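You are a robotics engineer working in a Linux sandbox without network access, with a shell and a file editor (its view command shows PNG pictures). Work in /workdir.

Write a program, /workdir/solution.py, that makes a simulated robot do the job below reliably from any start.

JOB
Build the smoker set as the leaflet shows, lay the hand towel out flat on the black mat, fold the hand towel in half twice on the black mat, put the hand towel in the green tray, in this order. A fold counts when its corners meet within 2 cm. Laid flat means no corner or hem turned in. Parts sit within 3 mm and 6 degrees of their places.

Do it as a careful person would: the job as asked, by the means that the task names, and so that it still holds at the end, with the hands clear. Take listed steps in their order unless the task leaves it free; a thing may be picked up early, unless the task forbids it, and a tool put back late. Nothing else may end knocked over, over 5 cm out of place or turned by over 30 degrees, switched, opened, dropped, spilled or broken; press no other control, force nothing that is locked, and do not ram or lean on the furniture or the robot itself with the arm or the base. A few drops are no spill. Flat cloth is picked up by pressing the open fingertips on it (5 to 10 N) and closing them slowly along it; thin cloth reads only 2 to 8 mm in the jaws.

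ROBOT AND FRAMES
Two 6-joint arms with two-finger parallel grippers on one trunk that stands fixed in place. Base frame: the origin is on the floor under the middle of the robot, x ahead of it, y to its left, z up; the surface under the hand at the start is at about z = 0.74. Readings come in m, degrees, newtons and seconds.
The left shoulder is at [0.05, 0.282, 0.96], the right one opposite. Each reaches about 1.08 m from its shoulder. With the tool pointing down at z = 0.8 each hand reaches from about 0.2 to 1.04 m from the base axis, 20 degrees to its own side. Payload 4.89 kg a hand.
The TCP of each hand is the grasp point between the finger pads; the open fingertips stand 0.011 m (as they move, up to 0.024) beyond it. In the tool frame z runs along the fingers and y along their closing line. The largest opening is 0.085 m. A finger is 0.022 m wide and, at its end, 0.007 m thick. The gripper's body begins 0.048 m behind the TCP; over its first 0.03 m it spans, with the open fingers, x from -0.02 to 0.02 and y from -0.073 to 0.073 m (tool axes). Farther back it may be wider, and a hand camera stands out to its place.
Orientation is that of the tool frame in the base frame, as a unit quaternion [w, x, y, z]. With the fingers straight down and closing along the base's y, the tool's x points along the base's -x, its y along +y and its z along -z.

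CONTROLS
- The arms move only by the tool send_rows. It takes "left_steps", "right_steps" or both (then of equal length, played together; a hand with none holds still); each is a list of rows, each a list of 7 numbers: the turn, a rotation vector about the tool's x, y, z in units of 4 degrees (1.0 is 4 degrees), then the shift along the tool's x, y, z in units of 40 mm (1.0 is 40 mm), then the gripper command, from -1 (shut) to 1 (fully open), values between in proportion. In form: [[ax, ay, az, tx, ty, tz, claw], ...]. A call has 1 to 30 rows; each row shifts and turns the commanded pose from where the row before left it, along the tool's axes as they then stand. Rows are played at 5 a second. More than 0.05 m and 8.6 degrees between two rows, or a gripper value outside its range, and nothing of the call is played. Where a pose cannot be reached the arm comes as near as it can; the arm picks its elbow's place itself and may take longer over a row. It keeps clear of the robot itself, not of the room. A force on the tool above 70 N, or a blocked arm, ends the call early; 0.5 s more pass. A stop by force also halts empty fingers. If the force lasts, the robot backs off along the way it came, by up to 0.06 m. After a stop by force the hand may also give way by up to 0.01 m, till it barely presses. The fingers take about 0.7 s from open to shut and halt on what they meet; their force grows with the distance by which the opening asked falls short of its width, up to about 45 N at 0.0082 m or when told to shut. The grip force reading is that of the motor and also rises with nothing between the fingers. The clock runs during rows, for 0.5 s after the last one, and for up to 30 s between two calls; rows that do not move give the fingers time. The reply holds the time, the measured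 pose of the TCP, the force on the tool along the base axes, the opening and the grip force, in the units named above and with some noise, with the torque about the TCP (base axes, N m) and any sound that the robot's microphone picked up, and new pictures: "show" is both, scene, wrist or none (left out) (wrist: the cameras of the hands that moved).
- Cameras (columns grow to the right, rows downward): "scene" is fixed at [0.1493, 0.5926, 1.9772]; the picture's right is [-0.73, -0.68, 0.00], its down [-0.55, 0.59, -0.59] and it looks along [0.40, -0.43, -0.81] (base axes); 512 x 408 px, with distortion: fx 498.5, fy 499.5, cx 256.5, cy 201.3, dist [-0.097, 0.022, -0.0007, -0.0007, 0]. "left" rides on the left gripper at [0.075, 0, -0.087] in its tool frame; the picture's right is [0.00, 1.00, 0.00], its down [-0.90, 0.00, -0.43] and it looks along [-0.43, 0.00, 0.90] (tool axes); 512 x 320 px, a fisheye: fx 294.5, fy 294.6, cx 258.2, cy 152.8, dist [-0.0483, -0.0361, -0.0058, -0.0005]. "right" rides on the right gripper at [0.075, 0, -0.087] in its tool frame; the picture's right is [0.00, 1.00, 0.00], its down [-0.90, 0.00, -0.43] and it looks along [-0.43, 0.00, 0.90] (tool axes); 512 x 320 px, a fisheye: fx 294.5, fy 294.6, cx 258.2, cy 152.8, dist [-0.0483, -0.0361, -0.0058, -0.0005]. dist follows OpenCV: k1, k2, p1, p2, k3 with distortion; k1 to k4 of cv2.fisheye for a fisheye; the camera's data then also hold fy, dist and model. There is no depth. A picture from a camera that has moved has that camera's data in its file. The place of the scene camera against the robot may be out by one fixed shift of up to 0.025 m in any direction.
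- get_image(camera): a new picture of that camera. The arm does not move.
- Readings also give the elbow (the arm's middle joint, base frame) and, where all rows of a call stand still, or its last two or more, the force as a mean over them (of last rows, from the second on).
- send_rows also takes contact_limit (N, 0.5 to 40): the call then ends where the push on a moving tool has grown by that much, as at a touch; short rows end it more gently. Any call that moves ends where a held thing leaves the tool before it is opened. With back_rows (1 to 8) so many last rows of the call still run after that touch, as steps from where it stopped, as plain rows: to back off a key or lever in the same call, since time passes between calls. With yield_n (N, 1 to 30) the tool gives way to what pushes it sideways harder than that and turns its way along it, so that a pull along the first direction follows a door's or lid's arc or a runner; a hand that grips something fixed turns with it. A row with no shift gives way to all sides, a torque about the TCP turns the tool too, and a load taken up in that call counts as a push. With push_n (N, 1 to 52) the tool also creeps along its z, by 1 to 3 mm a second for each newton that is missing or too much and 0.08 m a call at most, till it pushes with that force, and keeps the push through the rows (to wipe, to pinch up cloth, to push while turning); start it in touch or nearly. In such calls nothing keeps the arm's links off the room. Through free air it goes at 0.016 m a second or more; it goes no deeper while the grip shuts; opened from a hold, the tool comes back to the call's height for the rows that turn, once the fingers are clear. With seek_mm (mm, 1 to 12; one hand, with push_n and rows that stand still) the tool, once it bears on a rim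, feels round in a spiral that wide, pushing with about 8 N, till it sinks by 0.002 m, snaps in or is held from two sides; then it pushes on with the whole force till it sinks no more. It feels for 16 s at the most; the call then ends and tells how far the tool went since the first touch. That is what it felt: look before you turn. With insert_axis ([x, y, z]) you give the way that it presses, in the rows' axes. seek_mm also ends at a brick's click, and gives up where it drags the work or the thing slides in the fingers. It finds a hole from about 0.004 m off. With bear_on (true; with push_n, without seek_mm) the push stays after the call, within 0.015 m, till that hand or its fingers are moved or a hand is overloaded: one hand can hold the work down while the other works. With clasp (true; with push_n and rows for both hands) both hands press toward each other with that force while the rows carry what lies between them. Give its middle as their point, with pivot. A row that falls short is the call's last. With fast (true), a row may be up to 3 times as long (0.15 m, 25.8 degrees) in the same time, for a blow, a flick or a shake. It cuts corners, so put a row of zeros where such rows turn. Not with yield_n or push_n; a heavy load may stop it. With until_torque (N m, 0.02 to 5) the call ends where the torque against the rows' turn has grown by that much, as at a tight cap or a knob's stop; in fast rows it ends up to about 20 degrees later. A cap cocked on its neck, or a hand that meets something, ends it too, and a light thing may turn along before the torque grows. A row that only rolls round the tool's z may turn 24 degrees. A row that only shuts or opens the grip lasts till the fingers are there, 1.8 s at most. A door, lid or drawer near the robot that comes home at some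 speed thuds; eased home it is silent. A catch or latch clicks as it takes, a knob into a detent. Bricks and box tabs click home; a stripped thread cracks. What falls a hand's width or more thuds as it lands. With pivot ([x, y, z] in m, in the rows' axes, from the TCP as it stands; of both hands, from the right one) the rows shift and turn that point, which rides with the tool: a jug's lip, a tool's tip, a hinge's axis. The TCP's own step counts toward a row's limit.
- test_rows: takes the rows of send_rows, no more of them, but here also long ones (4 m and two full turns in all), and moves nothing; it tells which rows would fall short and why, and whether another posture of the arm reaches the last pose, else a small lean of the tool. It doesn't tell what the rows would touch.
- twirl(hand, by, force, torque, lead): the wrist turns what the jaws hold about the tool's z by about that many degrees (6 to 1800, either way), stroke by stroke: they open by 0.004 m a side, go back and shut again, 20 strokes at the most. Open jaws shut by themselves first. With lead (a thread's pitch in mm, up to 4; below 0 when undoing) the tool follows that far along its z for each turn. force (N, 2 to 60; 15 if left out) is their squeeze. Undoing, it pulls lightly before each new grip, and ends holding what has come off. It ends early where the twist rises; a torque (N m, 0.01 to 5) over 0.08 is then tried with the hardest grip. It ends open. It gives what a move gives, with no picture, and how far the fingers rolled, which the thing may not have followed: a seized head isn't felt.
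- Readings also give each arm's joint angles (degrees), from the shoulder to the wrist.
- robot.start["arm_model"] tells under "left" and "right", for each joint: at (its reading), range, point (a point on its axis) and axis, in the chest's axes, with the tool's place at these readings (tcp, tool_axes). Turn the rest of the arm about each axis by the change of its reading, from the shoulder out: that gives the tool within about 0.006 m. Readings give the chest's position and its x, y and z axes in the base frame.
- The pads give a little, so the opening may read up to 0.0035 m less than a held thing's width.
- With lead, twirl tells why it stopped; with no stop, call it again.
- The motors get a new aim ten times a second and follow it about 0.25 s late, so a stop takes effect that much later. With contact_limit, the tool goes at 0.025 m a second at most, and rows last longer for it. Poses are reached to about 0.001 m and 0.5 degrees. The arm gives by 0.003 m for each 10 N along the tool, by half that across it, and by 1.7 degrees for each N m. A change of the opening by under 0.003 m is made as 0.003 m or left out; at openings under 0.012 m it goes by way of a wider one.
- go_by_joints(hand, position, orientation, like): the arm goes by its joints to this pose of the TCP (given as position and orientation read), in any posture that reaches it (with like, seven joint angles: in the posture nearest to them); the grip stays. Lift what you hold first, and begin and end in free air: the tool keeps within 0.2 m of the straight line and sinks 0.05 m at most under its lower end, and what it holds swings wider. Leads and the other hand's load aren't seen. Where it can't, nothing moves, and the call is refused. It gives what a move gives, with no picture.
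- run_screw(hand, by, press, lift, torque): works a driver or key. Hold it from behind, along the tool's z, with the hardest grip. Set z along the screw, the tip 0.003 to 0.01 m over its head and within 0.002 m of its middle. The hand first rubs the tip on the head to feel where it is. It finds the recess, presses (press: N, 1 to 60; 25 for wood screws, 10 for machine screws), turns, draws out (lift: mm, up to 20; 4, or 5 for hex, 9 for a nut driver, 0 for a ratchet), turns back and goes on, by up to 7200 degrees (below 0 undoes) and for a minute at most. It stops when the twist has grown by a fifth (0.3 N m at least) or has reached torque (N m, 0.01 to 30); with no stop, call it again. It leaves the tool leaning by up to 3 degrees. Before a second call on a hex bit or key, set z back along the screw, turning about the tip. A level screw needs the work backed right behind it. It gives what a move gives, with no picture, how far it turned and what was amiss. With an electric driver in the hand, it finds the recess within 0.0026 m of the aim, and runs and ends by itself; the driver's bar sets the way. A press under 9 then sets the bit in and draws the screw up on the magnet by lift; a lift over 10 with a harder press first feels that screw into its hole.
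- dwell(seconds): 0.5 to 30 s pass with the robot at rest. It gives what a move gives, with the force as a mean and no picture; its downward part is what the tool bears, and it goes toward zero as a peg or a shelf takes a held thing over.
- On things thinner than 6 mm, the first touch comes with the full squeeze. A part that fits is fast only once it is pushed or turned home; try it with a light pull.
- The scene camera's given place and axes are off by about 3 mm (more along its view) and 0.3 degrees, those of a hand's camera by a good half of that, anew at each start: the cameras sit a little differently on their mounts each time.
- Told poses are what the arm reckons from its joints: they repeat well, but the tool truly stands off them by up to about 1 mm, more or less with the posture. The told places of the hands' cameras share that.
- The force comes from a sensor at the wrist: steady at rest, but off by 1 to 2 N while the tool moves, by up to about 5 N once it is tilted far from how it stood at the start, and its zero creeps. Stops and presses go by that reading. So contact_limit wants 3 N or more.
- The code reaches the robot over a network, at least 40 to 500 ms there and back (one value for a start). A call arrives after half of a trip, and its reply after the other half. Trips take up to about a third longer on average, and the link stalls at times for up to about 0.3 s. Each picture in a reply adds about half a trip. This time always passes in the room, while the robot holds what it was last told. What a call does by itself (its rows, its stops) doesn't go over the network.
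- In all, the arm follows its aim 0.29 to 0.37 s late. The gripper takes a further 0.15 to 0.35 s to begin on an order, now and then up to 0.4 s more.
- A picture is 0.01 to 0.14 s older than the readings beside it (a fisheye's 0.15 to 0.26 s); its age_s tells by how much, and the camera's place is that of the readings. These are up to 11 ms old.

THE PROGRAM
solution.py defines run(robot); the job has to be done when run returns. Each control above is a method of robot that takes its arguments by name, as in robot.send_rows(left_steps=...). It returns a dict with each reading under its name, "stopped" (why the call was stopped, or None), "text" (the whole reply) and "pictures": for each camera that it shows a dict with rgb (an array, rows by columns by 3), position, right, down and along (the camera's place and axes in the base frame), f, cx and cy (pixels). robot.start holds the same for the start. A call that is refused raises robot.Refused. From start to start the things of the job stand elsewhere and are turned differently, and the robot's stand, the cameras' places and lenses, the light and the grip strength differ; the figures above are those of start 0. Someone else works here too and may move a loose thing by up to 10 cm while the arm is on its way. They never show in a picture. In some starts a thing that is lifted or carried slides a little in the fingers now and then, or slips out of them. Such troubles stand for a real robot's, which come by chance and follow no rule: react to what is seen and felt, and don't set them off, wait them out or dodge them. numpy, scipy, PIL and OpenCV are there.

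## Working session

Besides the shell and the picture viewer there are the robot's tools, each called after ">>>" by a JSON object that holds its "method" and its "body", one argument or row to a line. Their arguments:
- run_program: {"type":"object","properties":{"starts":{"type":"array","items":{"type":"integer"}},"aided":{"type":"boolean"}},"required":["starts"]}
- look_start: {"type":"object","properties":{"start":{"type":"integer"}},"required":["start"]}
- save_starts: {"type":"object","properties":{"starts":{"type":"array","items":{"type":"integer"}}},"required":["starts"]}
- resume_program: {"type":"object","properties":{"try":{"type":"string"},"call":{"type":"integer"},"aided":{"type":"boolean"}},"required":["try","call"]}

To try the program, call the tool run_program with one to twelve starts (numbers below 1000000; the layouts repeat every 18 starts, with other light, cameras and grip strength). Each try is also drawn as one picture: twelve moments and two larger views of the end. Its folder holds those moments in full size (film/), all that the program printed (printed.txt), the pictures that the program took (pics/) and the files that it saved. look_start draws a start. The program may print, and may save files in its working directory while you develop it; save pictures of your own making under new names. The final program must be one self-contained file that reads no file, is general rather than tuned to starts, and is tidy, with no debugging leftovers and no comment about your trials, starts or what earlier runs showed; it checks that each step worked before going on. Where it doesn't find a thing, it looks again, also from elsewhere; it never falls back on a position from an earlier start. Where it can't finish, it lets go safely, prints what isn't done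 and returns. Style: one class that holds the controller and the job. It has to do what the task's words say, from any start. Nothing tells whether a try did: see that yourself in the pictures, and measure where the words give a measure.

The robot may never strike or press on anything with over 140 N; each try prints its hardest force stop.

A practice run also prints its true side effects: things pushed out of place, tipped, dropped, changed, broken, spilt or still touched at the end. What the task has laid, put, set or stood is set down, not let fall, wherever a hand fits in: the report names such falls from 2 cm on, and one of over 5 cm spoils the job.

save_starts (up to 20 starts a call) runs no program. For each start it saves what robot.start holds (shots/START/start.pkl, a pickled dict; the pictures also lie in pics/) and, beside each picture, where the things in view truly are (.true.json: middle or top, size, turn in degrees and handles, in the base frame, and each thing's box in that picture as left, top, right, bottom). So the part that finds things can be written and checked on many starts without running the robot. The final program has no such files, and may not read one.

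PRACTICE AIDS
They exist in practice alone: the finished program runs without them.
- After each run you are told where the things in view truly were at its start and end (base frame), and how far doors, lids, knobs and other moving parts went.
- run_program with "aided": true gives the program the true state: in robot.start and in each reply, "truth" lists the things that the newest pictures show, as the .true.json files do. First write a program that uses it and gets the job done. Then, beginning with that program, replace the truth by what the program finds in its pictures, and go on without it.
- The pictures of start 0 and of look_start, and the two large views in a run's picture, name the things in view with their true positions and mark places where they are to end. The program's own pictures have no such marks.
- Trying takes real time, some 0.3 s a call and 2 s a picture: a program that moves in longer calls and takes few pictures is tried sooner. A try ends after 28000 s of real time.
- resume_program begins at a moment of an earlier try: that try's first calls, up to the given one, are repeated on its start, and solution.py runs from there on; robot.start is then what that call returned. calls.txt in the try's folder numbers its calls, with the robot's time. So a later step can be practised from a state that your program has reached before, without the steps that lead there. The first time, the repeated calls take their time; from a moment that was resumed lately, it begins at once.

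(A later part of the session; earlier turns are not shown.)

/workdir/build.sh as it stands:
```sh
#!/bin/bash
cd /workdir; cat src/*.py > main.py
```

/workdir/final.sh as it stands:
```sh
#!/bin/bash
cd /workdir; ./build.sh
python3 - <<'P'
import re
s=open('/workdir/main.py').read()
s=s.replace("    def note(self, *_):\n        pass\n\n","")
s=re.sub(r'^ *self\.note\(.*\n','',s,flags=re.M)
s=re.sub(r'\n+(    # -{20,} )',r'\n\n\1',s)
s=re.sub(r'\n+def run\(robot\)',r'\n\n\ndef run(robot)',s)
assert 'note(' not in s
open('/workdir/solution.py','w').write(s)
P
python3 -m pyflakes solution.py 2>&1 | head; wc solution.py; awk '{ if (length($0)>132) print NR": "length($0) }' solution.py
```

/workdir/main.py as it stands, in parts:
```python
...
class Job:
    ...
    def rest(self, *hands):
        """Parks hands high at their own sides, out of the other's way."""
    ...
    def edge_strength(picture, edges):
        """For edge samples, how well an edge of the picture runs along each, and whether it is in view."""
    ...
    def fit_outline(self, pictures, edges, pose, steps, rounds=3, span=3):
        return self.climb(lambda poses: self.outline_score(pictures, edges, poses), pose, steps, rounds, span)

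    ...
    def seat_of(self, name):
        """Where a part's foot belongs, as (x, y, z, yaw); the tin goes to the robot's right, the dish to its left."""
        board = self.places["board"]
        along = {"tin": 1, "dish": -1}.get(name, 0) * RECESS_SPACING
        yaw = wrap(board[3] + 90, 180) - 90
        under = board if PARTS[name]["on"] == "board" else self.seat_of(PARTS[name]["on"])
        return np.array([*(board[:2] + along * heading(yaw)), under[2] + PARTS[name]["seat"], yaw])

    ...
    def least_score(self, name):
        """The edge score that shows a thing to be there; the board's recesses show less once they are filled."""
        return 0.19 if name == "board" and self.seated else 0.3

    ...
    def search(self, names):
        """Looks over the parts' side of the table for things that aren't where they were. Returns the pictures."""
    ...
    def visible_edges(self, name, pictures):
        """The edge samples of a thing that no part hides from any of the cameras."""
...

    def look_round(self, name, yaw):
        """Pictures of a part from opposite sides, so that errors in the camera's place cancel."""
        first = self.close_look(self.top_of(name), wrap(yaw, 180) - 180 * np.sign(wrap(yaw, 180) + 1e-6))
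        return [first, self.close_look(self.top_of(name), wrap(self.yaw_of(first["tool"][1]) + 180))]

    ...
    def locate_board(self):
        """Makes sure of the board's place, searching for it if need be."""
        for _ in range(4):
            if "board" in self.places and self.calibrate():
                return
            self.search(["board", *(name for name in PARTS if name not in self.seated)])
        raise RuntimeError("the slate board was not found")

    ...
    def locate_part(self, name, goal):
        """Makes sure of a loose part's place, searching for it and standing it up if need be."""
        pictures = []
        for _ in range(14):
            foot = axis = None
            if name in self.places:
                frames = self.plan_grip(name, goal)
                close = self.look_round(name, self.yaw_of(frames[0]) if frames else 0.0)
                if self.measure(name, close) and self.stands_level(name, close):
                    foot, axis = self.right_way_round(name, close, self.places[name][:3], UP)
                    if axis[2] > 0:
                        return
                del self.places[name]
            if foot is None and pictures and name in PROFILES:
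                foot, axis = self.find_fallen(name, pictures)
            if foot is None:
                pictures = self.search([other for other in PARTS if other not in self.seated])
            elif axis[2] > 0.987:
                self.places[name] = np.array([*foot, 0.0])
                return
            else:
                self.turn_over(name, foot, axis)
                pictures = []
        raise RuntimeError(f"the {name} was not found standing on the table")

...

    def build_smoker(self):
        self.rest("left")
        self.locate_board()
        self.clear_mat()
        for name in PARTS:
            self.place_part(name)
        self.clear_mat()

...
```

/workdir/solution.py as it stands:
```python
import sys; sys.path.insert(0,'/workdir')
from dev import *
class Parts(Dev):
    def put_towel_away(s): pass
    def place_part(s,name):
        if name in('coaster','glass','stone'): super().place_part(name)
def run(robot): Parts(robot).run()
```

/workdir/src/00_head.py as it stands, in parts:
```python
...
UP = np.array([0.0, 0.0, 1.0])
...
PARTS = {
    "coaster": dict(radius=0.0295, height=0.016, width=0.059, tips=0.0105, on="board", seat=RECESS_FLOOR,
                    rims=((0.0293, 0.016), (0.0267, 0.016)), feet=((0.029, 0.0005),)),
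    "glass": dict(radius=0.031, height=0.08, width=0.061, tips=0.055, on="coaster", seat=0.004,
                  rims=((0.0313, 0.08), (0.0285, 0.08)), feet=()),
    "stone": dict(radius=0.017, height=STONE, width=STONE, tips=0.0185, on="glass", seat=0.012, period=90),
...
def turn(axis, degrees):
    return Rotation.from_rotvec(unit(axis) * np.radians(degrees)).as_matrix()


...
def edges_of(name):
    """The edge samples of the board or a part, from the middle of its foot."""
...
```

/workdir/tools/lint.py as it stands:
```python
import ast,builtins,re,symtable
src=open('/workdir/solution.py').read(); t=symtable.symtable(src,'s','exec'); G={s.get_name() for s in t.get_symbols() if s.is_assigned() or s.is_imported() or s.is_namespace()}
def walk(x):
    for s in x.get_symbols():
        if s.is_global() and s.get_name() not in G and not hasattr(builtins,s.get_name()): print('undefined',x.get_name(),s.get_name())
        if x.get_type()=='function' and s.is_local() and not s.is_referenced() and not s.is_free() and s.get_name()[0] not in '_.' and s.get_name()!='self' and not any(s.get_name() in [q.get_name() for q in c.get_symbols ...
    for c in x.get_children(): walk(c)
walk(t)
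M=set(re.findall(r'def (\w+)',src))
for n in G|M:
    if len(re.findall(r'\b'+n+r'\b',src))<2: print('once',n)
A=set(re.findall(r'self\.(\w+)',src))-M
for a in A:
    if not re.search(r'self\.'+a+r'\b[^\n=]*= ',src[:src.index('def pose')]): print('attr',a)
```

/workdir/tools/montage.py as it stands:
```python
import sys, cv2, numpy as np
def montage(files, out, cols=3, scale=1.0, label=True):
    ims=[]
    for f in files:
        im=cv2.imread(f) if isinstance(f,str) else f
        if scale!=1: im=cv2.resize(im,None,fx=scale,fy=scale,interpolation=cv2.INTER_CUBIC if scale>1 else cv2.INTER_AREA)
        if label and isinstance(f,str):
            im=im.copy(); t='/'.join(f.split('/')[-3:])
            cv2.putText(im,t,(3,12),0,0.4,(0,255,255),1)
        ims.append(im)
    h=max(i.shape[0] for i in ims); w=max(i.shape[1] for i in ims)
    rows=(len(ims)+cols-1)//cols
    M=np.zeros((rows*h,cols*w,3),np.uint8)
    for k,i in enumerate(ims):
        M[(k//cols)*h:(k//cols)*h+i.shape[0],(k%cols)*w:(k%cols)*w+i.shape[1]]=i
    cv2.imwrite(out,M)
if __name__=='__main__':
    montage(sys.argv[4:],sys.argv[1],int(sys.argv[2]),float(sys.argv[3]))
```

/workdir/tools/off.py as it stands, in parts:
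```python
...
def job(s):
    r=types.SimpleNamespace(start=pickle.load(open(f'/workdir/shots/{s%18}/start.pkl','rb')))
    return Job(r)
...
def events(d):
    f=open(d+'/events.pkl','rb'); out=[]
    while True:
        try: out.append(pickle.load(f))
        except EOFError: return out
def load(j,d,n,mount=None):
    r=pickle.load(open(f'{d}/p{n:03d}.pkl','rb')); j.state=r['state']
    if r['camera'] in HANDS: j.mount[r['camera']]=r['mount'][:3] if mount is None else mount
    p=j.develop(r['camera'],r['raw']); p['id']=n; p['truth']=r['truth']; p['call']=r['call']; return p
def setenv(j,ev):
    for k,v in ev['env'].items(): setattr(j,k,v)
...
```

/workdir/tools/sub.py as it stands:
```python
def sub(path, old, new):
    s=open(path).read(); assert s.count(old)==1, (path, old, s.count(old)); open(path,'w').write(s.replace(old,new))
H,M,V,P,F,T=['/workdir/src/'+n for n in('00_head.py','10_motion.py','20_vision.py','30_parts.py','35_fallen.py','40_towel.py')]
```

```bash
cd /workdir && cp -r src src_v9 && cd tools && python3 - <<'E'
from sub import *
sub(P,'''    def look_round(self, name, yaw):
''','''    def strayed(self, name, pictures):
        """Whether a part's place is unknown, or the pictures show that place without it."""
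        if name not in self.places:
            return True
        place, steps, scores = self.places[name], (0.0015, 0.0015, 0, 3 * (name == "stone")), []
        for picture in pictures:
            edges = self.visible_edges(name, [picture])
            seen = self.edge_strength(picture, edges @ turn(UP, place[3]).T + place[:3] * [[1], [0], [0]])[1]
            if seen.sum() > len(edges_of(name)) / 2:
                scores.append(self.fit_outline([picture], edges, place, steps, 2)[1])
        return max(scores, default=1) < self.least_score(name)

    def look_round(self, name, yaw):
''')
sub(P,'''        """Makes sure of a loose part's place, searching for it and standing it up if need be."""
        pictures = []
''','''        """Makes sure of a loose part's place and its neighbours', searching for it and standing it up if need be."""
        loose, pictures = [other for other in PARTS if other not in self.seated], []
''')
sub(P,'''                    if axis[2] > 0:
                        return
''','''                    if axis[2] > 0:
                        strays = [other for other in loose if other != name and self.strayed(other, close)]
                        if strays:
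                            self.search(strays)
                        return
''')
sub(P,'''                pictures = self.search([other for other in PARTS if other not in self.seated])
            elif''','''                pictures = self.search(loose)
            elif''')
sub(P,'''    def build_smoker(self):
        self.rest("left")
        self.locate_board()
''','''    def build_smoker(self):
        """Sets the parts in the leaflet's order; the tall, clear glass is located before anything is carried past it."""
        self.rest("left")
        self.locate_board()
        self.locate_part("glass", self.seat_of("glass"))
''')
E
cd .. && ./build.sh && cat tools/dry.py | head -60 && cat src/35_fallen.py
```

```text
"""kinematic dry run with a fake robot and true places"""
from off import *
import os,time,traceback
os.chdir('/tmp')
class Fake:
    Refused=Exception
    def __init__(s,start): s.start=start; s.st={k:v for k,v in start.items() if k!='pictures'}; s.t=0; s.width=0.004; s.bad={}
    def flag(s,k,v): s.bad[k]=v if k not in s.bad else min(s.bad[k],v)
    def send_rows(s,**k):
        st=dict(s.st); st['stopped']=None; j=s.j; n=len(next(v for a,v in k.items() if 'steps' in a)); P={}
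        for h in HANDS:
            w,x,y,z=st[h+'_orientation']; P[h]=[np.array(st[h+'_position']),Rotation.from_quat([x,y,z,w]),st[h+'_finger_gap']]
        for i in range(n):
            for h in HANDS:
                if h+'_steps' in k:
                    r=k[h+'_steps'][i]; p,R,_=P[h]
                    assert np.linalg.norm(r[:3])*4<=8.6 and np.linalg.norm(r[3:6])*0.04<=0.05,r
                    p=p+R.apply(np.array(r[3:6])*0.04); R=R*Rotation.from_rotvec(np.radians(np.array(r[:3])*4)); g=max((r[6]+1)/2*OPEN,s.width if r[6]<-0.999 else 0); P[h]=[p,R,g]
                    a,b=j.posture(h,p,R.as_matrix())
                    if a>0.812: s.flag((j.stage,h,'reach',[f.name for f in traceback.extract_stack()][-3]),-round(float(a),3))
                    if abs(b)>172: s.flag((j.stage,h,'roll'),-round(abs(b)))
                    if j.stage not in PARTS:
                        c=j.hand_clearance(p,R.as_matrix(),g)
                        if c<0.006: s.flag((j.stage,h,'clear'),round(float(c),3))
            for h in HANDS:
                if h+'_steps' in k:
                    B=j.arm_balls(h,P[h][0],P[h][1].as_matrix())[:54]
                    for nm in ('lid','top','tin'):
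                        if nm in j.places and nm in j.seated:
                            a=np.maximum(j.beside(B[:,:3],nm),0); u=np.maximum(B[:,2]-j.top_of(nm)[2],0); c=np.hypot(a,u)-B[:,3]
                            if c.min()<0.07: s.flag((j.stage,h,'ARM',nm,int(c.argmin())//9),round(float(c.min()),3)); os.environ.get('V') and nm=='lid' and print('\n',j.stage,[f.name for f in traceback.extract_stack()][-4],P[h][0].round(3),P[h][1].as_matrix()[:,2].round(2),B[c.argmin()].round(3),round(c.min(),3),end='')
            d=j.arms_apart({h:(P[h][0],P[h][1].as_matrix()) for h in HANDS})
            if d<0.036: s.flag((j.stage,'arms'),round(float(d),3))
            if k.get('contact_limit')==3 and np.linalg.norm((P['left'][0]-P['right'][0]))>0.256: st['stopped']='contact'; break
        for h in HANDS:
            x,y,z,w=P[h][1].as_quat(); st[h+'_orientation']=[w,x,y,z]; st[h+'_position']=P[h][0]; st[h+'_finger_gap']=P[h][2]
        s.t+=n*0.2+0.8; s.st=st; return st
class J(Job):
    stage=None
    def snap(s,c): return {'tool':s.pose(c)}
    def measure(s,*a): return True
    def stands_level(s,*a): return True
    def right_way_round(s,n,p,f,a): return f,a
    def calibrate(s):
        for yaw in(-60,20,100): p=s.close_look(s.top_of('board'),yaw,0.2)
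        return True
    def read_tin(s):
        for yaw in(-120,0,120): p=s.close_look(s.places['tin'][:3]+0.022*UP,yaw,0.2,42); print('<%d %.2f>'%(s.yaw_of(p['tool'][1]),p['tool'][0][2]-0.74),end='')
    def move_aside(s,name): s.stage=name; s.robot.width=PARTS[name]['width']; super().move_aside(name); print('ASIDE',name,np.round(s.in_mat_frame(s.places[name]),2)); s.stage='push'
    def place_part(s,name): s.stage=name; s.robot.width=PARTS[name]['width']; super().place_part(name); s.stage='push'
    def take(s,name,frame): print(name,round(s.yaw_of(frame)),round(np.degrees(frame[2,0])),end=' '); return super().take(name,frame)
    def corner_points(s,p,*a): print('<%d %d %.3f>'%(s.yaw_of(p['tool'][1]),np.degrees(np.arccos(-p['tool'][1][2,2])),p['tool'][0][2]-0.74),end='')
    def find_tray(s,*a): return s.places['tray']
    def move(s,*a,**k):
        t=s.robot.t; r=super().move(*a,**k)
        if t==s.robot.t: print('REFUSED',s.stage,[f.name for f in traceback.extract_stack()][-3:-1],end=' ')
        return r
    def let_go(s,hands,*a):
        if s.stage in('lay','fold1'): print('lean',round(np.degrees(np.arccos(-s.pose('right')[1][2,2]))),end=' ')
        return super().let_go(hands,*a)

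    # ------------------------------------------------------------------ standing a fallen part up

    def without_known(self, picture):
        """A picture with the parts whose places are known, and the edges of the board and the mat, left out."""
        clear = picture["clear"].copy()
        outlines = [(rectangle_edges(MAT, MAT_THICKNESS, 20), (*self.mat, self.table, self.mat_yaw))]
        for name, place in self.places.items():
            if name in PARTS:
                ends = [circle_edges(PARTS[name]["radius"] + 0.002, z, place[:2])[:, 0] for z in (place[2], self.top_of(name)[2])]
                cv2.fillConvexPoly(clear, cv2.convexHull(project(picture, np.concatenate(ends)).astype(np.int32)), 0)
            elif name == "board":
                outlines += [(edges_of(name), place), (rectangle_edges(BOARD, 0), place)]
        for edges, place in outlines:
            dashes = place[:3] + (edges[:, :1] + edges[:, 1:2] * [[-0.009], [0.009]]) @ turn(UP, place[3]).T
            cv2.polylines(clear, list(project(picture, dashes).astype(np.int32)), False, 0, 5)
        return {**picture, "clear": clear}

    def odd_spots(self, pictures, count):
        """The plan places where the pictures show the most edges of all directions, against the grain of mat and table."""
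        grid = plan_grid(self.on_mat(0.06, -0.31), (0.28, 0.45), 0.002, self.mat_yaw)
        free = self.on_table(grid, 0.01) & (self.behind_stands(grid) < -0.01)
        views = []
        for picture in pictures:
            field = self.edge_field([picture], grid, self.table + 0.015) * free
            busy = ndimage.gaussian_filter(np.abs(field), 7) - np.abs(ndimage.gaussian_filter(field, 7))
            shown = ndimage.gaussian_filter(self.rectify(picture, grid, self.table + 0.015)[1] * 1.0, 7)
            views.append(np.ma.array(busy, mask=shown < 0.5))
        busy, over_mat = np.ma.median(np.ma.stack(views), 0).filled(0), within(grid, self.mat, self.mat_yaw, MAT)
        busy -= np.where(over_mat, np.median(busy[free & over_mat]), np.median(busy[free & ~over_mat]))
        peaks = np.argwhere(free & (busy == ndimage.maximum_filter(busy, 15)))
        return grid[tuple(peaks[np.argsort(-busy[tuple(peaks.T)])[:count]].T)]

    def fit_fallen(self, name, pictures, spot, bearings, step):
        """Tries the ways in which a part may rest round a spot. Returns the best one's score, middle and axes."""
        fits, by_board = [], "board" in self.places and self.beside(spot, "board") < PARTS[name]["radius"] + 0.01
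        for tilt, toward in itertools.product((0, *RESTING_TILTS[name], *LEANING_TILTS * bool(by_board)), bearings):
            if tilt % 180 == 0 and toward != bearings[0]:
                continue
            frame = turn(UP, toward) @ turn([0, 1, 0], tilt)
            foot = resting_foot(name, at(spot, self.ground(name, spot)), frame[:, 2])
            views = [([picture], outline_from(name, (picture["position"] - foot) @ frame)) for picture in pictures]
            foot, score = self.climb(lambda feet: np.mean([self.edge_score(*view, feet, frame) for view in views], 0),
                                     foot, (step, step, 0), 2, 6)
            fits.append((score - 0.05 * (tilt < 40), foot + PARTS[name]["height"] / 2 * frame[:, 2], frame))
        return max(fits, key=lambda fit: fit[0])

    def refine_fallen(self, name, pictures, middle, frame):
        """Fits a fallen part freely from a first guess. Returns the score, the middle of its foot and its axis."""
        half = PARTS[name]["height"] / 2

        def placed(values):
            frames = frame @ Rotation.from_rotvec(at(np.radians(values[..., 3:]), 0)).as_matrix()
            return values[..., :3] - half * frames[..., 2], frames

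        for size in (3, 3, 2, 1):
            views = [([picture], outline_from(name, (picture["position"] - middle) @ frame + half * UP)) for picture in pictures]
            best, score = self.climb(lambda values: np.mean([self.edge_score(*view, *placed(values)) for view in views], 0),
                                     [*middle, 0, 0], size * np.array([4e-4, 4e-4, 5e-4, 1.2, 1.2]), 1, 2)
            middle, frame = best[:3], placed(best)[1]
        return score, middle - half * frame[:, 2], frame[:, 2]

    @staticmethod
    def right_way_round(name, pictures, foot, axis):
        """A part's foot and axis; the tin's ends are alike in outline, so its red base tells which is which."""
        if name != "tin":
            return foot, axis
        height, cap_shows = PARTS[name]["height"], axis[2] > -0.5
        end = foot + axis * (height - 0.004 if cap_shows else 0.004) + 0.02 * (UP - axis * axis[2])
        red, green, _ = np.median([sample(picture["colour"], project(picture, end[None]))[0] for picture in pictures], 0)
        return (foot + height * axis, -axis) if (red > 1.9 * green + 4) == cap_shows else (foot, axis)

    def find_fallen(self, name, pictures):
        """Finds a part that may lean, lie on its side or upside down. Returns the middle of its foot and its axis."""
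        pictures, fits = [self.without_known(picture) for picture in pictures], []
        for rank, spot in enumerate(self.odd_spots(pictures, 16)):
            point, patch = at(spot, self.table), plan_grid(spot, 0.02, 0.004)
            seeing = [picture for picture in pictures if self.rectify(picture, patch, self.table)[1].mean() > 0.5]
            seeing.sort(key=lambda picture: np.linalg.norm(picture["position"] - point))
            if seeing:
                score, middle, _ = self.fit_fallen(name, seeing[:3], spot, range(0, 360, 20), PARTS[name]["radius"] / 8)
                fits.append((score - 0.01 * rank, middle[:2]))
        self.note("FALLEN?", name, [(fit[0], *fit[1]) for fit in sorted(fits, key=lambda fit: -fit[0])[:4]])
        best, spots = (0.2, None, None), [spot for _, spot in sorted(fits, key=lambda fit: -fit[0])]
        spots = [spot for rank, spot in enumerate(spots) if all(span_of([spot, other]) > 0.012 for other in spots[:rank])]
        for spot in spots[:5]:
            close = [self.without_known(self.close_look(at(spot, self.table + 0.03), yaw, 0.19)) for yaw in (-110, 0, 110)]
            rough, middle, frame = self.fit_fallen(name, close, spot, range(0, 360, 12), 0.002)
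            fine, foot, axis = self.refine_fallen(name, close, middle, frame)
            best = max(best, ((rough + fine) / 2, *self.right_way_round(name, close, foot, axis)), key=lambda fit: fit[0])
            if best[0] > 0.3:
                break
        return best[1:]

    def has_room(self, position, frame, width, floor):
        """Whether the right hand, shut to a width or opened from it, and its arm are clear of all things at a pose."""
        if (position + hand_points(width) @ frame.T)[:, 2].min() < floor + 0.0025:
            return False
        return (self.reaches("right", position, frame) and self.reaches("right", position + 0.06 * UP, frame)
                and self.wrist_clearance("right", position, frame) > 0.025
                and self.hand_clearance(position, frame, min(width + 0.02, OPEN)) > 0.002
                and self.arms_apart({"right": (position, frame)}) > 0.08)

    def plan_righting(self, name, foot, axis, place, aim):
        """The width at which to grip a fallen part, and the poses for taking it and setting it down at a place.

        The hand swings about the fingers' closing line, so that the part's tilt comes as near an aim as there is room for.
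        """
        heights = np.arange(0.0005, PARTS[name]["height"], 0.001)
        heights = heights[radius_at(name, heights) > radius_at(name, heights).max() - 0.003]
        width, core = 2 * radius_at(name, heights).mean(), foot + np.outer(heights, axis)
        floor, tip, plans = self.ground(name, core.mean(0)), tip_length(width), []
        yaws = bearing(axis) + np.arange(0, 360, 180 if abs(axis[2]) < 0.99 else 30)
        for yaw, lean, aside, depth in itertools.product(yaws, range(-60, 41, 10), (0, -0.006, 0.006), (0.01, 0.006, 0.003, 0)):
            frame = downward(yaw, lean, yaw)
            position = core.mean(0) - frame @ (aside, 0, tip - depth)
            across, _, along = ((core - position) @ frame).T
            hold = min(12, np.count_nonzero((np.abs(across) < 0.0105) & (along < tip - 0.001)))
            if hold >= 4 and self.has_room(position, frame, width, floor):
                for last in range(-60, 41, 5):
                    tilt = np.degrees(np.arccos(np.clip((downward(yaw, last, yaw) @ frame.T @ axis)[2], -1, 1)))
                    miss = min(20 * PARTS[name]["height"] * abs(tilt - aim), 45 + abs(last - lean))
                    awkward = 0.04 * (abs(lean) + abs(last)) + 100 * (abs(aside) - depth)
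                    plans.append((miss + awkward - 1.5 * hold, position, frame, last))
        for _, position, frame, last in sorted(plans, key=lambda plan: plan[0]):
            for yaw in sorted(range(-165, 180, 30), key=lambda yaw: abs(abs(yaw) - 90)):
                leave = downward(yaw, last, yaw)
                goal = resting_foot(name, place[:3], leave @ frame.T @ axis) + leave @ frame.T @ (position - foot)
                if self.has_room(goal, leave, width, place[2]):
                    return width, (position, frame), (goal, leave)
        raise RuntimeError(f"there is no room to take the fallen {name}")

    def turn_over(self, name, foot, axis):
        """Takes a fallen part and sets it down on the mat: upright or, if it was upside down, on its side."""
        place, aim = self.open_place(name), 90 if axis[2] < -0.9 else 0
        width, (position, frame), (goal, leave) = self.plan_righting(name, foot, axis, place, aim)
        self.note("RIGHTING", name, width * 1000, self.yaw_of(frame), np.degrees(np.arcsin(frame[2, 0])), self.yaw_of(leave), np.degrees(np.arcsin(leave[2, 0])), place, (leave @ frame.T @ axis))
        gap = min(width + 0.02, OPEN)
        if (self.travel({"right": (position + 0.06 * UP, frame, gap)}, 0.2)
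                and self.move({"right": (position, frame)}, step=0.005, contact_limit=5)):
            self.move({"right": (position, frame, 0.0), "rows": 4}, {"rows": 4})
        if self.gap["right"] == 0 and abs(self.opening("right") - width) < 0.007:
            self.move({"right": (position + 0.03 * UP,)}, step=0.008)
            if self.travel({"right": (goal + 0.025 * UP, leave)}, 0.14, 0.02):
                self.places[name] = place
        self.let_go_of_load("right", gap)

    def let_go_of_load(self, hand, gap):
        """Lowers what a hand holds until it rests, opens the fingers and draws them up."""
        position, frame = self.pose(hand)
        if self.gap[hand] == 0 and self.opening(hand) > 0.0012:
            height = (position + hand_points(self.opening(hand)) @ frame.T)[:, 2].min() - self.table
            self.move({hand: (position - height * UP,)}, step=0.003, contact_limit=4)
        self.move({hand: (None, None, gap), "rows": 4}, {"rows": 6}, {hand: (self.pose(hand)[0] + 0.07 * UP,)}, step=0.01)
```

```bash
cd /workdir/tools && sed -i 's/^    def stands_level(s,\*a): return True/&\n    def strayed(s,*a): return False/' dry.py && python3 - <<'E'
from off import *
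j=job(0); d='/workdir/runs/019_start36'; setenv(j,[e for e in events(d) if e['tag']=='survey'][0])
ps=[load(j,d,n) for n in (15,16)]; j.places=pickle.load(open(d+'/p016.pkl','rb'))['places']
print({n:bool(j.strayed(n,ps)) for n in PARTS})
E
NOTOWEL=1 timeout 500 python3 dry.py 1 2>&1 | cut -c1-330 | tail -24
```

```text
{'coaster': False, 'glass': True, 'stone': False, 'top': False, 'basket': False, 'lid': False, 'tin': False, 'dish': False}

== 1 coaster 10 0 glass -30 0 stone 76 0 top -10 0 basket 10 0 lid 10 0 <-59 0.08><0 0.08><119 0.08>tin -75 0 dish -30 -6 sim 386 cpu 6
{('basket', 'right', 'ARM', 'top', 5): 0.051, ('lid', 'right', 'ARM', 'top', 5): 0.027, ('tin', 'right', 'ARM', 'lid', 5): 0.009, ('tin', 'right', 'ARM', 'top', 5): -0.004, ('dish', 'right', 'ARM', 'lid', 5): 0.019, ('dish', 'right', 'ARM', 'top', 5): 0.006}
```

```bash
cd /workdir && cat src/40_towel.py | sed -n 1,330p
```

```text
    # ------------------------------------------------------------------ finding the towel

    def find_towel(self, pictures, height=0.006):
        """The towel as seen from above: its outline, area, centre and whether all of it was in view."""
        pitch = 0.0015
        grid = plan_grid(self.on_mat(0.05, 0.13), (0.33, 0.45), pitch, self.mat_yaw)
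        pale, shown = self.pale_things(pictures, grid, self.table + height)
        pale &= self.on_table(grid) & (self.behind_stands(grid) < -0.004)
        mask = cv2.morphologyEx(pale.astype(np.uint8), cv2.MORPH_OPEN, disc(1))
        mask = cv2.morphologyEx(mask, cv2.MORPH_CLOSE, disc(3))
        contours = cv2.findContours(mask, cv2.RETR_EXTERNAL, cv2.CHAIN_APPROX_NONE)[0]
        blobs = [(contour, cv2.drawContours(np.zeros_like(mask), [contour], 0, 1, -1) > 0)
                 for contour in contours if cv2.contourArea(contour) * pitch ** 2 > 0.004]
        if not blobs:
            return None
        contour, body = max(blobs, key=lambda blob: (shown[blob[1]] ** 3).sum())
        columns, rows = contour[:, 0].T
        outline = ndimage.gaussian_filter1d(grid[rows, columns], 1.0, axis=0, mode="wrap")
        length = np.r_[0, np.cumsum(np.linalg.norm(np.diff(outline, axis=0), axis=1))]
        outline = np.stack([np.interp(np.arange(0, length[-1], 0.002), length, c) for c in outline.T], -1)
        if cv2.contourArea(outline.astype(np.float32), oriented=True) < 0:
            outline = outline[::-1]
        hidden = cv2.dilate((shown == 0).astype(np.uint8), disc(3))[rows, columns]
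        return {"outline": outline, "area": body.sum() * pitch ** 2, "centre": grid[body].mean(0),
                "body": grid[::4, ::4][body[::4, ::4]], "whole": hidden.mean() < 0.01}

    def look_at_towel(self, centre, height=0.006):
        """Looks at the towel from two sides, and again from elsewhere while it is not all in view."""
        search = [self.on_mat(*spot) for spot in ((0, 0), (-0.05, 0.3), (0.15, 0.33), (-0.05, -0.15))]
        towel = None
        for _ in range(6):
            beside = at(heading(self.mat_yaw + 90) * 0.07, 0)
            target = at(centre, self.table)
            views = {hand: self.view_pose(hand, target + SIDE[hand] * beside, 0.44, self.mat_yaw - 90 * SIDE[hand])
                     for hand in HANDS}
            if all(frame[2, 2] < -0.9 for _, frame, _ in views.values()):
                pictures = self.look(views)
            else:
                hand = min(HANDS, key=lambda name: views[name][1][2, 2])
                self.rest(OTHER[hand])
                poses = [self.view_pose(hand, target + side * beside, 0.46, self.mat_yaw - 30 * side) for side in (1, -1)]
                pictures = [self.look({hand: pose})[0] for pose in poses]
            towel = self.find_towel(pictures, height)
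            if towel is not None and towel["whole"]:
                break
            if towel is None and not search:
                break
            centre = search.pop(0) if towel is None else towel["centre"]
        if towel is None:
            raise RuntimeError("the towel was not found")
        return towel

    @staticmethod
    def towel_tips(outline):
        """The points of an outline: each with its place, its inward direction and how like a true corner it is."""
        ahead, behind = unit(np.roll(outline, -7, 0) - outline), unit(outline - np.roll(outline, 7, 0))
        bend = np.degrees(np.arctan2(behind[:, 0] * ahead[:, 1] - behind[:, 1] * ahead[:, 0], (behind * ahead).sum(1)))
        tips = []
        for index in np.flatnonzero((bend > 28) & (bend == ndimage.maximum_filter1d(bend, 17, mode="wrap"))):
            sides, middles, ragged = [], [], 0.0
            for sign in (-1, 1):
                run = outline[(index + sign * np.arange(3, 19)) % len(outline)]
                _, spread, directions = np.linalg.svd(run - run.mean(0))
                sides.append(directions[0] * np.sign(directions[0] @ (run[-1] - run[0])))
                middles.append(run.mean(0))
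                ragged += spread[1] / np.sqrt(len(run))
            angle = np.degrees(np.arccos(np.clip(sides[0] @ sides[1], -1, 1)))
            lengths = np.linalg.lstsq(np.array([sides[0], -sides[1]]).T, middles[1] - middles[0], rcond=None)[0]
            blunt = np.linalg.norm(middles[0] + sides[0] * lengths[0] - outline[index])
            square = np.exp(-0.5 * ((angle - 90) / (12 if angle > 90 else 25)) ** 2)
            crisp = np.exp(-0.5 * (max(blunt - 0.003, 0) / 0.003) ** 2 - 0.5 * (max(ragged - 0.0008, 0) / 0.0015) ** 2)
            tips.append({"at": outline[index], "inward": unit(sides[0] + sides[1]), "corner": square * crisp})
        return tips

    def towel_rectangle(self, towel):
        """The rectangle that fits the towel best: centre, yaw (nearest the mat's), size, and the worst misfit."""
        outline = towel["outline"]
        centre, _, yaw = cv2.minAreaRect((outline * 1000).astype(np.float32))
        yaw = self.mat_yaw + wrap(yaw - self.mat_yaw, 90)
        size = np.ptp(outline @ axes(yaw).T, axis=0)

        def misfit(values):
            return (np.abs((outline - values[:2]) @ axes(values[2]).T) - values[3:] / 2).max(1)

        fit = least_squares(misfit, [*np.array(centre) / 1000, yaw, *size], loss="soft_l1", f_scale=0.002,
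                            x_scale=[1, 1, 400, 1, 1]).x
        corners = fit[:2] + (np.array([(1, 1), (1, -1), (-1, -1), (-1, 1)]) * fit[3:] / 2) @ axes(fit[2])
        missing = np.linalg.norm(outline[:, None] - corners, axis=-1).min(0)
        return {"centre": fit[:2], "yaw": fit[2], "size": fit[3:], "misfit": np.abs(misfit(fit)).max(),
                "corner_gap": missing.max()}

    @staticmethod
    def lies_flat(shape, slack=0.004):
        """Whether a fitted towel has its full size, straight hems and all four corners out."""
        return max(np.abs(shape["size"] - TOWEL).max(), shape["misfit"] + 0.001, shape["corner_gap"]) < 0.006 + slack

    def corner_points(self, picture, corner, own, height):
        """From straight above, the top layer's corner and the two outermost tips of a pile; None if the top is creased."""
        local = plan_grid([0.045, 0.045], 0.07, 0.0005)
        colour, seen = self.rectify(picture, corner + local @ own, self.table + height)
        light, _, green = self.tints(colour)
        inner = seen & (local.min(-1) > 0.015) & (local.max(-1) < 0.065)
        cloth = seen & (light > np.median(light[inner]) - 0.8) & (green < 0.3) if inner.any() else inner
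        labels = ndimage.label(cv2.morphologyEx(cloth.astype(np.uint8), cv2.MORPH_OPEN, disc(2)))[0]
        if np.count_nonzero(labels[inner]) < 4000:
            return None
        cloth = labels == np.bincount(labels[inner])[1:].argmax() + 1
        rough = 1.0 - cloth
        for axis, blur, window in ((0, (1, 4), (9, 1)), (1, (4, 1), (1, 9))):
            slope = np.abs(np.gradient(ndimage.gaussian_filter(np.log(colour + 12).mean(-1), blur), axis=axis))
            ridge = ndimage.white_tophat(slope, window) * (slope == ndimage.maximum_filter1d(slope, 5, axis))
            rough = np.maximum(rough, np.clip(ridge / (0.004 + 1.5 * np.percentile(slope[inner], 75)) - 1, 0, 1))
        rough = ndimage.maximum_filter(rough, 3) * ndimage.minimum_filter(seen, 21)
        patch = plan_grid([0, 0], 0.04, 0.0005)
        distance = np.linalg.norm(patch, axis=-1)
        wedge = ((patch.min(-1) >= 0.1 * patch.max(-1)) & (distance < 0.04)) / (0.002 + distance)
        smooth = cloth & (cv2.filter2D(rough, -1, wedge / wedge.sum(), borderType=cv2.BORDER_CONSTANT) < 0.025)
        top = local.reshape(-1, 2)[np.where(smooth, local.sum(-1), 1).argmin()]
        creases = ndimage.label((rough > 0.5) & (local > top + 0.015).all(-1), np.ones((3, 3)))[0]
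        if not smooth.any() or np.bincount(creases.ravel())[1:].max(initial=0) > 350:
            return None
        tips = [local[cloth][(local[cloth] @ heading(angle)).argmin()] for angle in (22, 68)]
        return corner + (np.array([top, *tips]) + [(0.0005, 0.0), (0.0012, -0.0005), (0.0005, 0.0007)]) @ own

    def look_at_corner(self, shape, side, height):
        """The corner points at the near end of the towel's left (1) or right (-1) side, seen two ways round; or None."""
        own = axes(shape["yaw"]) * [[1], [-side]]
        corner = shape["centre"] - shape["size"] / 2 @ own
        target = at(corner + 0.008 * own.sum(0), self.table + height)
        self.rest("right")
        first = 90 if self.yaw_of(self.pose("left")[1]) > self.mat_yaw else -90
        found = [self.corner_points(self.close_look(target, self.mat_yaw + yaw, 0.17, 16.5, "left", -16.5), corner, own, height)
                 for yaw in (first, -first)]
        found = [points for points in found if points is not None]
        if not found:
            return None
        points, insets = np.mean(found, 0), [top - tip for top, _, tip in found]
        if np.linalg.norm(insets[0] - insets[-1]) > 0.006:
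            points[0] = points[2] + max(insets, key=np.linalg.norm)
        return points

    def on_the_mat(self, towel, margin=0.0):
        return within(towel["outline"], self.mat, self.mat_yaw, MAT, margin).all()

    # ------------------------------------------------------------------ handling cloth

    def pinch_pose(self, hand, hem, inward, bite, camera_side):
        """A pose with a fingertip on the table on either side of a hem, and the position that it shuts to; or None."""
        depth, spare, creep, dip = bite
        point, gap = hem + inward * (depth - spare) / 2, depth + spare
        yaw = bearing(inward) - 90
        if -heading(yaw) @ camera_side < 0:
            yaw += 180
        options = itertools.product((0, 15, -15, 30, -30, 45, -45), range(-36, 37, 4), (0, 180), {dip, 0})
        for swing, lean, flip, dipped in sorted(options, key=lambda o: abs(o[0]) + abs(o[1]) + o[2] / 3 - o[3]):
            frame = downward(yaw + swing + flip, lean, yaw + swing)
            inner = np.sign(frame[:2, 1] @ inward) * frame[:, 1]
            still = at(point, self.table + MAT_THICKNESS + 0.011 * abs(frame[2, 0])) + creep * gap / 2 * inner
            fingertips = point + np.outer([-1, 1], frame[:2, 1]) * (gap / 2 + 0.004)
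            dipping = turn(np.cross(frame[:, 2], inner), dipped)
            frame, inner = dipping @ frame, dipping @ inner
            position = still - creep * gap / 2 * inner - tip_length(gap) * frame[:, 2]
            shut = still - tip_length(0) * frame[:, 2]
            if (self.reaches(hand, position + 0.03 * UP, frame) and self.reaches(hand, shut + 0.02 * UP, frame)
                    and self.on_table(fingertips, 0.004).all() and self.hand_clearance(position, frame, gap) > 0.004
                    and self.hand_clearance(shut, frame, 0.0) > 0.004 and self.wrist_clearance(hand, position, frame) > 0.008):
                return position, frame, gap, shut
        return None

    @staticmethod
    def half_shut(pose, part, offset):
        """A pinch part of the way from open to shut, its fingertips keeping their level."""
        position, frame, gap, shut = pose
        length = (1 - part) * tip_length(gap) + part * tip_length(0) - tip_length((1 - part) * gap)
        return offset + (1 - part) * position + part * shut + length * frame[:, 2], frame, (1 - part) * gap

    def pinch(self, poses, thickness=0.008):
        """Presses the open fingertips on the cloth and shuts them. Returns the hands that hold it."""
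        self.rest(*(hand for hand in HANDS if hand not in poses))
        above = {hand: self.within_reach(hand, p + 0.08 * UP, f) + (g,) for hand, (p, f, g, _) in poses.items()}
        near, down = ({hand: (p + rise * UP, f) for hand, (p, f, _, _) in poses.items()} for rise in (thickness + 0.02, thickness))
        if not self.approach(above, 0.2) or not self.move(near, {**down, "step": 0.01}):
            return []
        count = int(max(8, *(gap / 0.006 for _, _, gap, _ in poses.values())))
        shutting = [{hand: self.half_shut(pose, part, self.pose(hand)[0] - pose[0]) for hand, pose in poses.items()}
                    for part in np.arange(1, count + 1) / count]
        self.move({**{hand: () for hand in poses}, "rows": 3}, *shutting, {"rows": 2}, push_n=7)
        self.move({**{hand: (self.pose(hand)[0] + 0.015 * UP,) for hand in poses}, "step": 0.008})
        return [hand for hand in poses if self.holds_cloth(hand)]

    def holds_cloth(self, hand):
        return self.gap[hand] == 0 and self.opening(hand) > 0.0012

    def cloth_pose(self, hand, point, height, frame):
        """The pose with the shut fingertips at a height over a point of the mat."""
        return self.within_reach(hand, at(point, self.table + MAT_THICKNESS + height), frame, tip_length(0.005))

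    def cloth_poses(self, spots, lean, toward):
        """Poses for hands at {hand: (point, height, yaw)}, leaning as far as asked while the arms stay well apart."""
        for part in np.linspace(1, 0, 15):
            poses = {hand: self.cloth_pose(hand, point, height, downward(yaw, part * lean, toward))
                     for hand, (point, height, yaw) in spots.items()}
            if self.arms_apart(poses) > 0.05:
                break
        return poses

    def fingertips(self, hand):
        position, frame = self.pose(hand)
        return position + tip_length(0.005) * frame[:, 2]

    def let_go(self, hands, away=np.zeros(2), gap=0.035):
        """Opens the fingers a little, the lower one staying in place, and draws them off upward and in a direction."""
        opened, off, clear = {}, {}, {}
        for hand in hands:
            position, frame = self.pose(hand)
            position = position + frame[:, 1] * np.clip(3 * frame[2, 1], -1, 1) * gap / 2
            tips = position + tip_length(gap) * frame[:, 2]
            opened[hand] = (position, None, gap)
            off[hand] = self.within_reach(hand, position + at(0.025 * away, 0.028), frame)
            clear[hand] = self.within_reach(hand, tips + at(0.035 * away, 0.08), downward(self.yaw_of(frame)), tip_length(gap))
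        opening = ({**opened, "rows": 4}, {"rows": 3})
        if not self.move(*opening, {**off, "step": 0.008}, clear, step=0.02):
            self.move({hand: (None, None, gap) for hand in hands}, {"rows": 6}, clear, step=0.012)

    def set_cloth_down(self, hands):
        """Lowers whatever cloth the hands hold and lets it go."""
        holding = [hand for hand in hands if self.holds_cloth(hand)]
        if holding:
            self.move({hand: self.cloth_pose(hand, self.fingertips(hand), 0.03, self.pose(hand)[1]) for hand in holding},
                      step=0.025)
        self.let_go(hands)

    # ------------------------------------------------------------------ laying the towel out

    def take_a_corner(self, towel, pull, hand, misses, least_inset=0.0):
        """Pinches the towel's most corner-like tip in about a direction. Returns the way into the cloth, or None."""
        def worth(tip):
            missed = sum(np.linalg.norm(tip["at"] - point) < 0.03 for point in misses)
            return tip["corner"] - 1.2 * (tip["inward"] @ pull) - 0.6 * missed + self.random.normal(0, 0.15)

        bite = (min(0.036 + 0.01 * len(misses), 0.06), 0.009, 0.0, 0)
        tips = sorted(self.towel_tips(towel["outline"]), key=worth, reverse=True)
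        for inset, tip in itertools.product(least_inset + np.array([0, 0.015, 0.035]), tips):
            pose = self.pinch_pose(hand, tip["at"] + inset * tip["inward"], tip["inward"], bite, heading(180 - 30 * SIDE[hand]))
            if pose is not None:
                if self.pinch({hand: pose}, 0.016):
                    return tip["inward"]
                misses.append(tip["at"])
                self.let_go([hand])
                return None
        raise RuntimeError("no point of the towel can be taken hold of")

    def drag_towel(self, towel, misses):
        """Pulls the towel by a tip across the middle of the mat. Returns where it should then lie."""
        pull = unit(self.on_mat(0.03, 0) - towel["centre"] + self.random.normal(0, 0.01, 2))
        end = self.on_mat(*np.clip(self.in_mat_frame(self.mat + 0.16 * pull) + [0.02, 0], -0.14, [0.11, 0.15]))
        hand = min(HANDS, key=lambda name: max(np.linalg.norm(p - self.shoulder(name)[:2]) for p in (towel["centre"], end)))
        inward = self.take_a_corner(towel, pull, hand, misses)
        if inward is None:
            return towel["centre"]
        held = self.pose(hand)[1]
        yaw = self.yaw_of(held) + np.clip(wrap(bearing(-pull) - bearing(inward)), -45, 45)
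        frame = downward(np.clip(yaw, -130, 130))
        self.move({hand: self.cloth_pose(hand, self.fingertips(hand), 0.05, held)},
                  {hand: self.cloth_pose(hand, end - 0.03 * pull, 0.05, frame)},
                  {hand: self.cloth_pose(hand, end, 0.01, frame)}, step=0.03)
        self.let_go([hand], pull / 2)
        return end - 0.17 * pull

    def trail_towel(self):
        """Lets the towel hang by the left hand alone and lays it out along the mat's diagonal."""
        way = heading(self.mat_yaw + 45)
        held = self.pose("left")[1]
        yaw = self.mat_yaw + (-45 if abs(wrap(self.yaw_of(held) - self.mat_yaw + 45)) < 150 else 135)
        path = ((0.22, 0.39, 0), (0.2, 0.34, 5), (0.14, 0.3, 10), (0.0, 0.16, 20), (-0.13, 0.03, 25), (-0.16, 0.012, 25))
        first, *legs = (self.cloth_poses({"left": (self.mat + along * way, height, yaw)}, lean, bearing(way))
                        for along, height, lean in path)
        lift = {"left": self.cloth_pose("left", self.fingertips("left"), 0.39, held)}
        if self.move(lift, first, {"rows": 3}, *legs, step=0.028):
            self.let_go(["left"], -way, 0.02)
        else:
            self.set_cloth_down(["left"])

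    def lifting(self, tips):
        """Legs that lift the towel from {hand: fingertips} and bring the edge between them across the mat."""
        middle, line = (tips["left"] + tips["right"])[:2] / 2, (tips["left"] - tips["right"])[:2]
        width, swing = np.linalg.norm(line) - 0.01, wrap(bearing(line) - self.mat_yaw - 90)
        legs = []
        for part, height in ((0.0, 0.1), (0.33, 0.24), (0.67, 0.3)):
            centre = middle + (self.mat - middle) * min(1, 0.25 + 1.5 * part)
            yaw = self.mat_yaw + swing * (1 - part)
            legs.append({hand: self.cloth_pose(hand, centre + SIDE[hand] * width / 2 * heading(yaw + 90), height,
                                               downward(yaw - 90 * SIDE[hand])) for hand in HANDS})
        return legs + [self.held_edge(0.03, 0.32, width)]

    def pair_poses(self, left, right, normal):
        """Pinch poses for two tips of the towel from which both hands can lift it; or None."""
        poses = {}
        for hand, tip, other in (("left", left, right), ("right", right, left)):
            across = normal if normal @ tip["inward"] > 0.5 else tip["inward"]
            outward = unit(tip["at"] - other["at"])
            hem = tip["at"] + 0.018 * (tip["inward"] - across * (across @ tip["inward"]))
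            poses[hand] = self.pinch_pose(hand, hem, across, LAY_BITE, outward)
            if poses[hand] is None or poses[hand][1][:2, 0] @ outward < 0:
                return None
        shut = {hand: (pose[3], pose[1]) for hand, pose in poses.items()}
        tips = {hand: position + tip_length(0) * frame[:, 2] for hand, (position, frame) in shut.items()}
        room = min(self.arms_apart(poses), self.room_along(self.waypoints([shut, *self.lifting(tips)], 0.04, shut)))
        return poses if room > 0.038 else None

    def choose_pair(self, towel, noise, misses):
        """Pinch poses for the two points of the towel most likely to be the ends of one hem; or None."""
        choices = []
        for first, second in itertools.combinations(self.towel_tips(towel["outline"]), 2):
            line = first["at"] - second["at"]
            length = np.linalg.norm(line)
            normal = unit(line[::-1] * [-1, 1])
            sides = (towel["body"] - first["at"]) @ normal
            beyond = min((sides > 0.01).mean(), (sides < -0.01).mean())
            missed = sum(np.linalg.norm(tip["at"] - point) < 0.03 for point in misses for tip in (first, second))
            worth = (first["corner"] + second["corner"] + 0.8 * np.exp(-0.5 * ((length - TOWEL + 0.01) / 0.035) ** 2)
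                     - 3 * beyond - 10 * max(length - 0.29, 0) - 0.4 * missed + self.random.normal(0, noise))
            worth += 0.2 * abs(unit(line) @ heading(self.mat_yaw + 90))
            if line @ heading(self.mat_yaw + 90) < 0:
                first, second = second, first
            if 0.16 < length < 0.31:
                choices.append((worth, first, second, normal * np.sign(sides.mean())))
        ranked = sorted(choices, key=lambda choice: -choice[0])
        return next(filter(None, (self.pair_poses(*choice[1:]) for choice in ranked)), None)
```

```bash
cd /workdir && ./final.sh && python3 tools/lint.py | head -20; grep -n "workdir\|import dev\|note(" solution.py; cp solution.py solution_020.py; cp -r src src_v10
```

```text
python3.13: No module named pyflakes
  1961  13370 113669 solution.py
unused waypoints starts
unused move rows
unused move first
unused develop level
unused edge_score placed
unused likely_poses match
unused climb span
unused survey shift
unused survey targets
unused genexpr hand
unused read_tin rays
unused grips_round lean
unused plan_grip tower
unused lower deepest
unused clear_mat swept
unused lambda feet
unused lambda values
unused right_way_round end
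unused find_fallen patch
unused find_towel length
```

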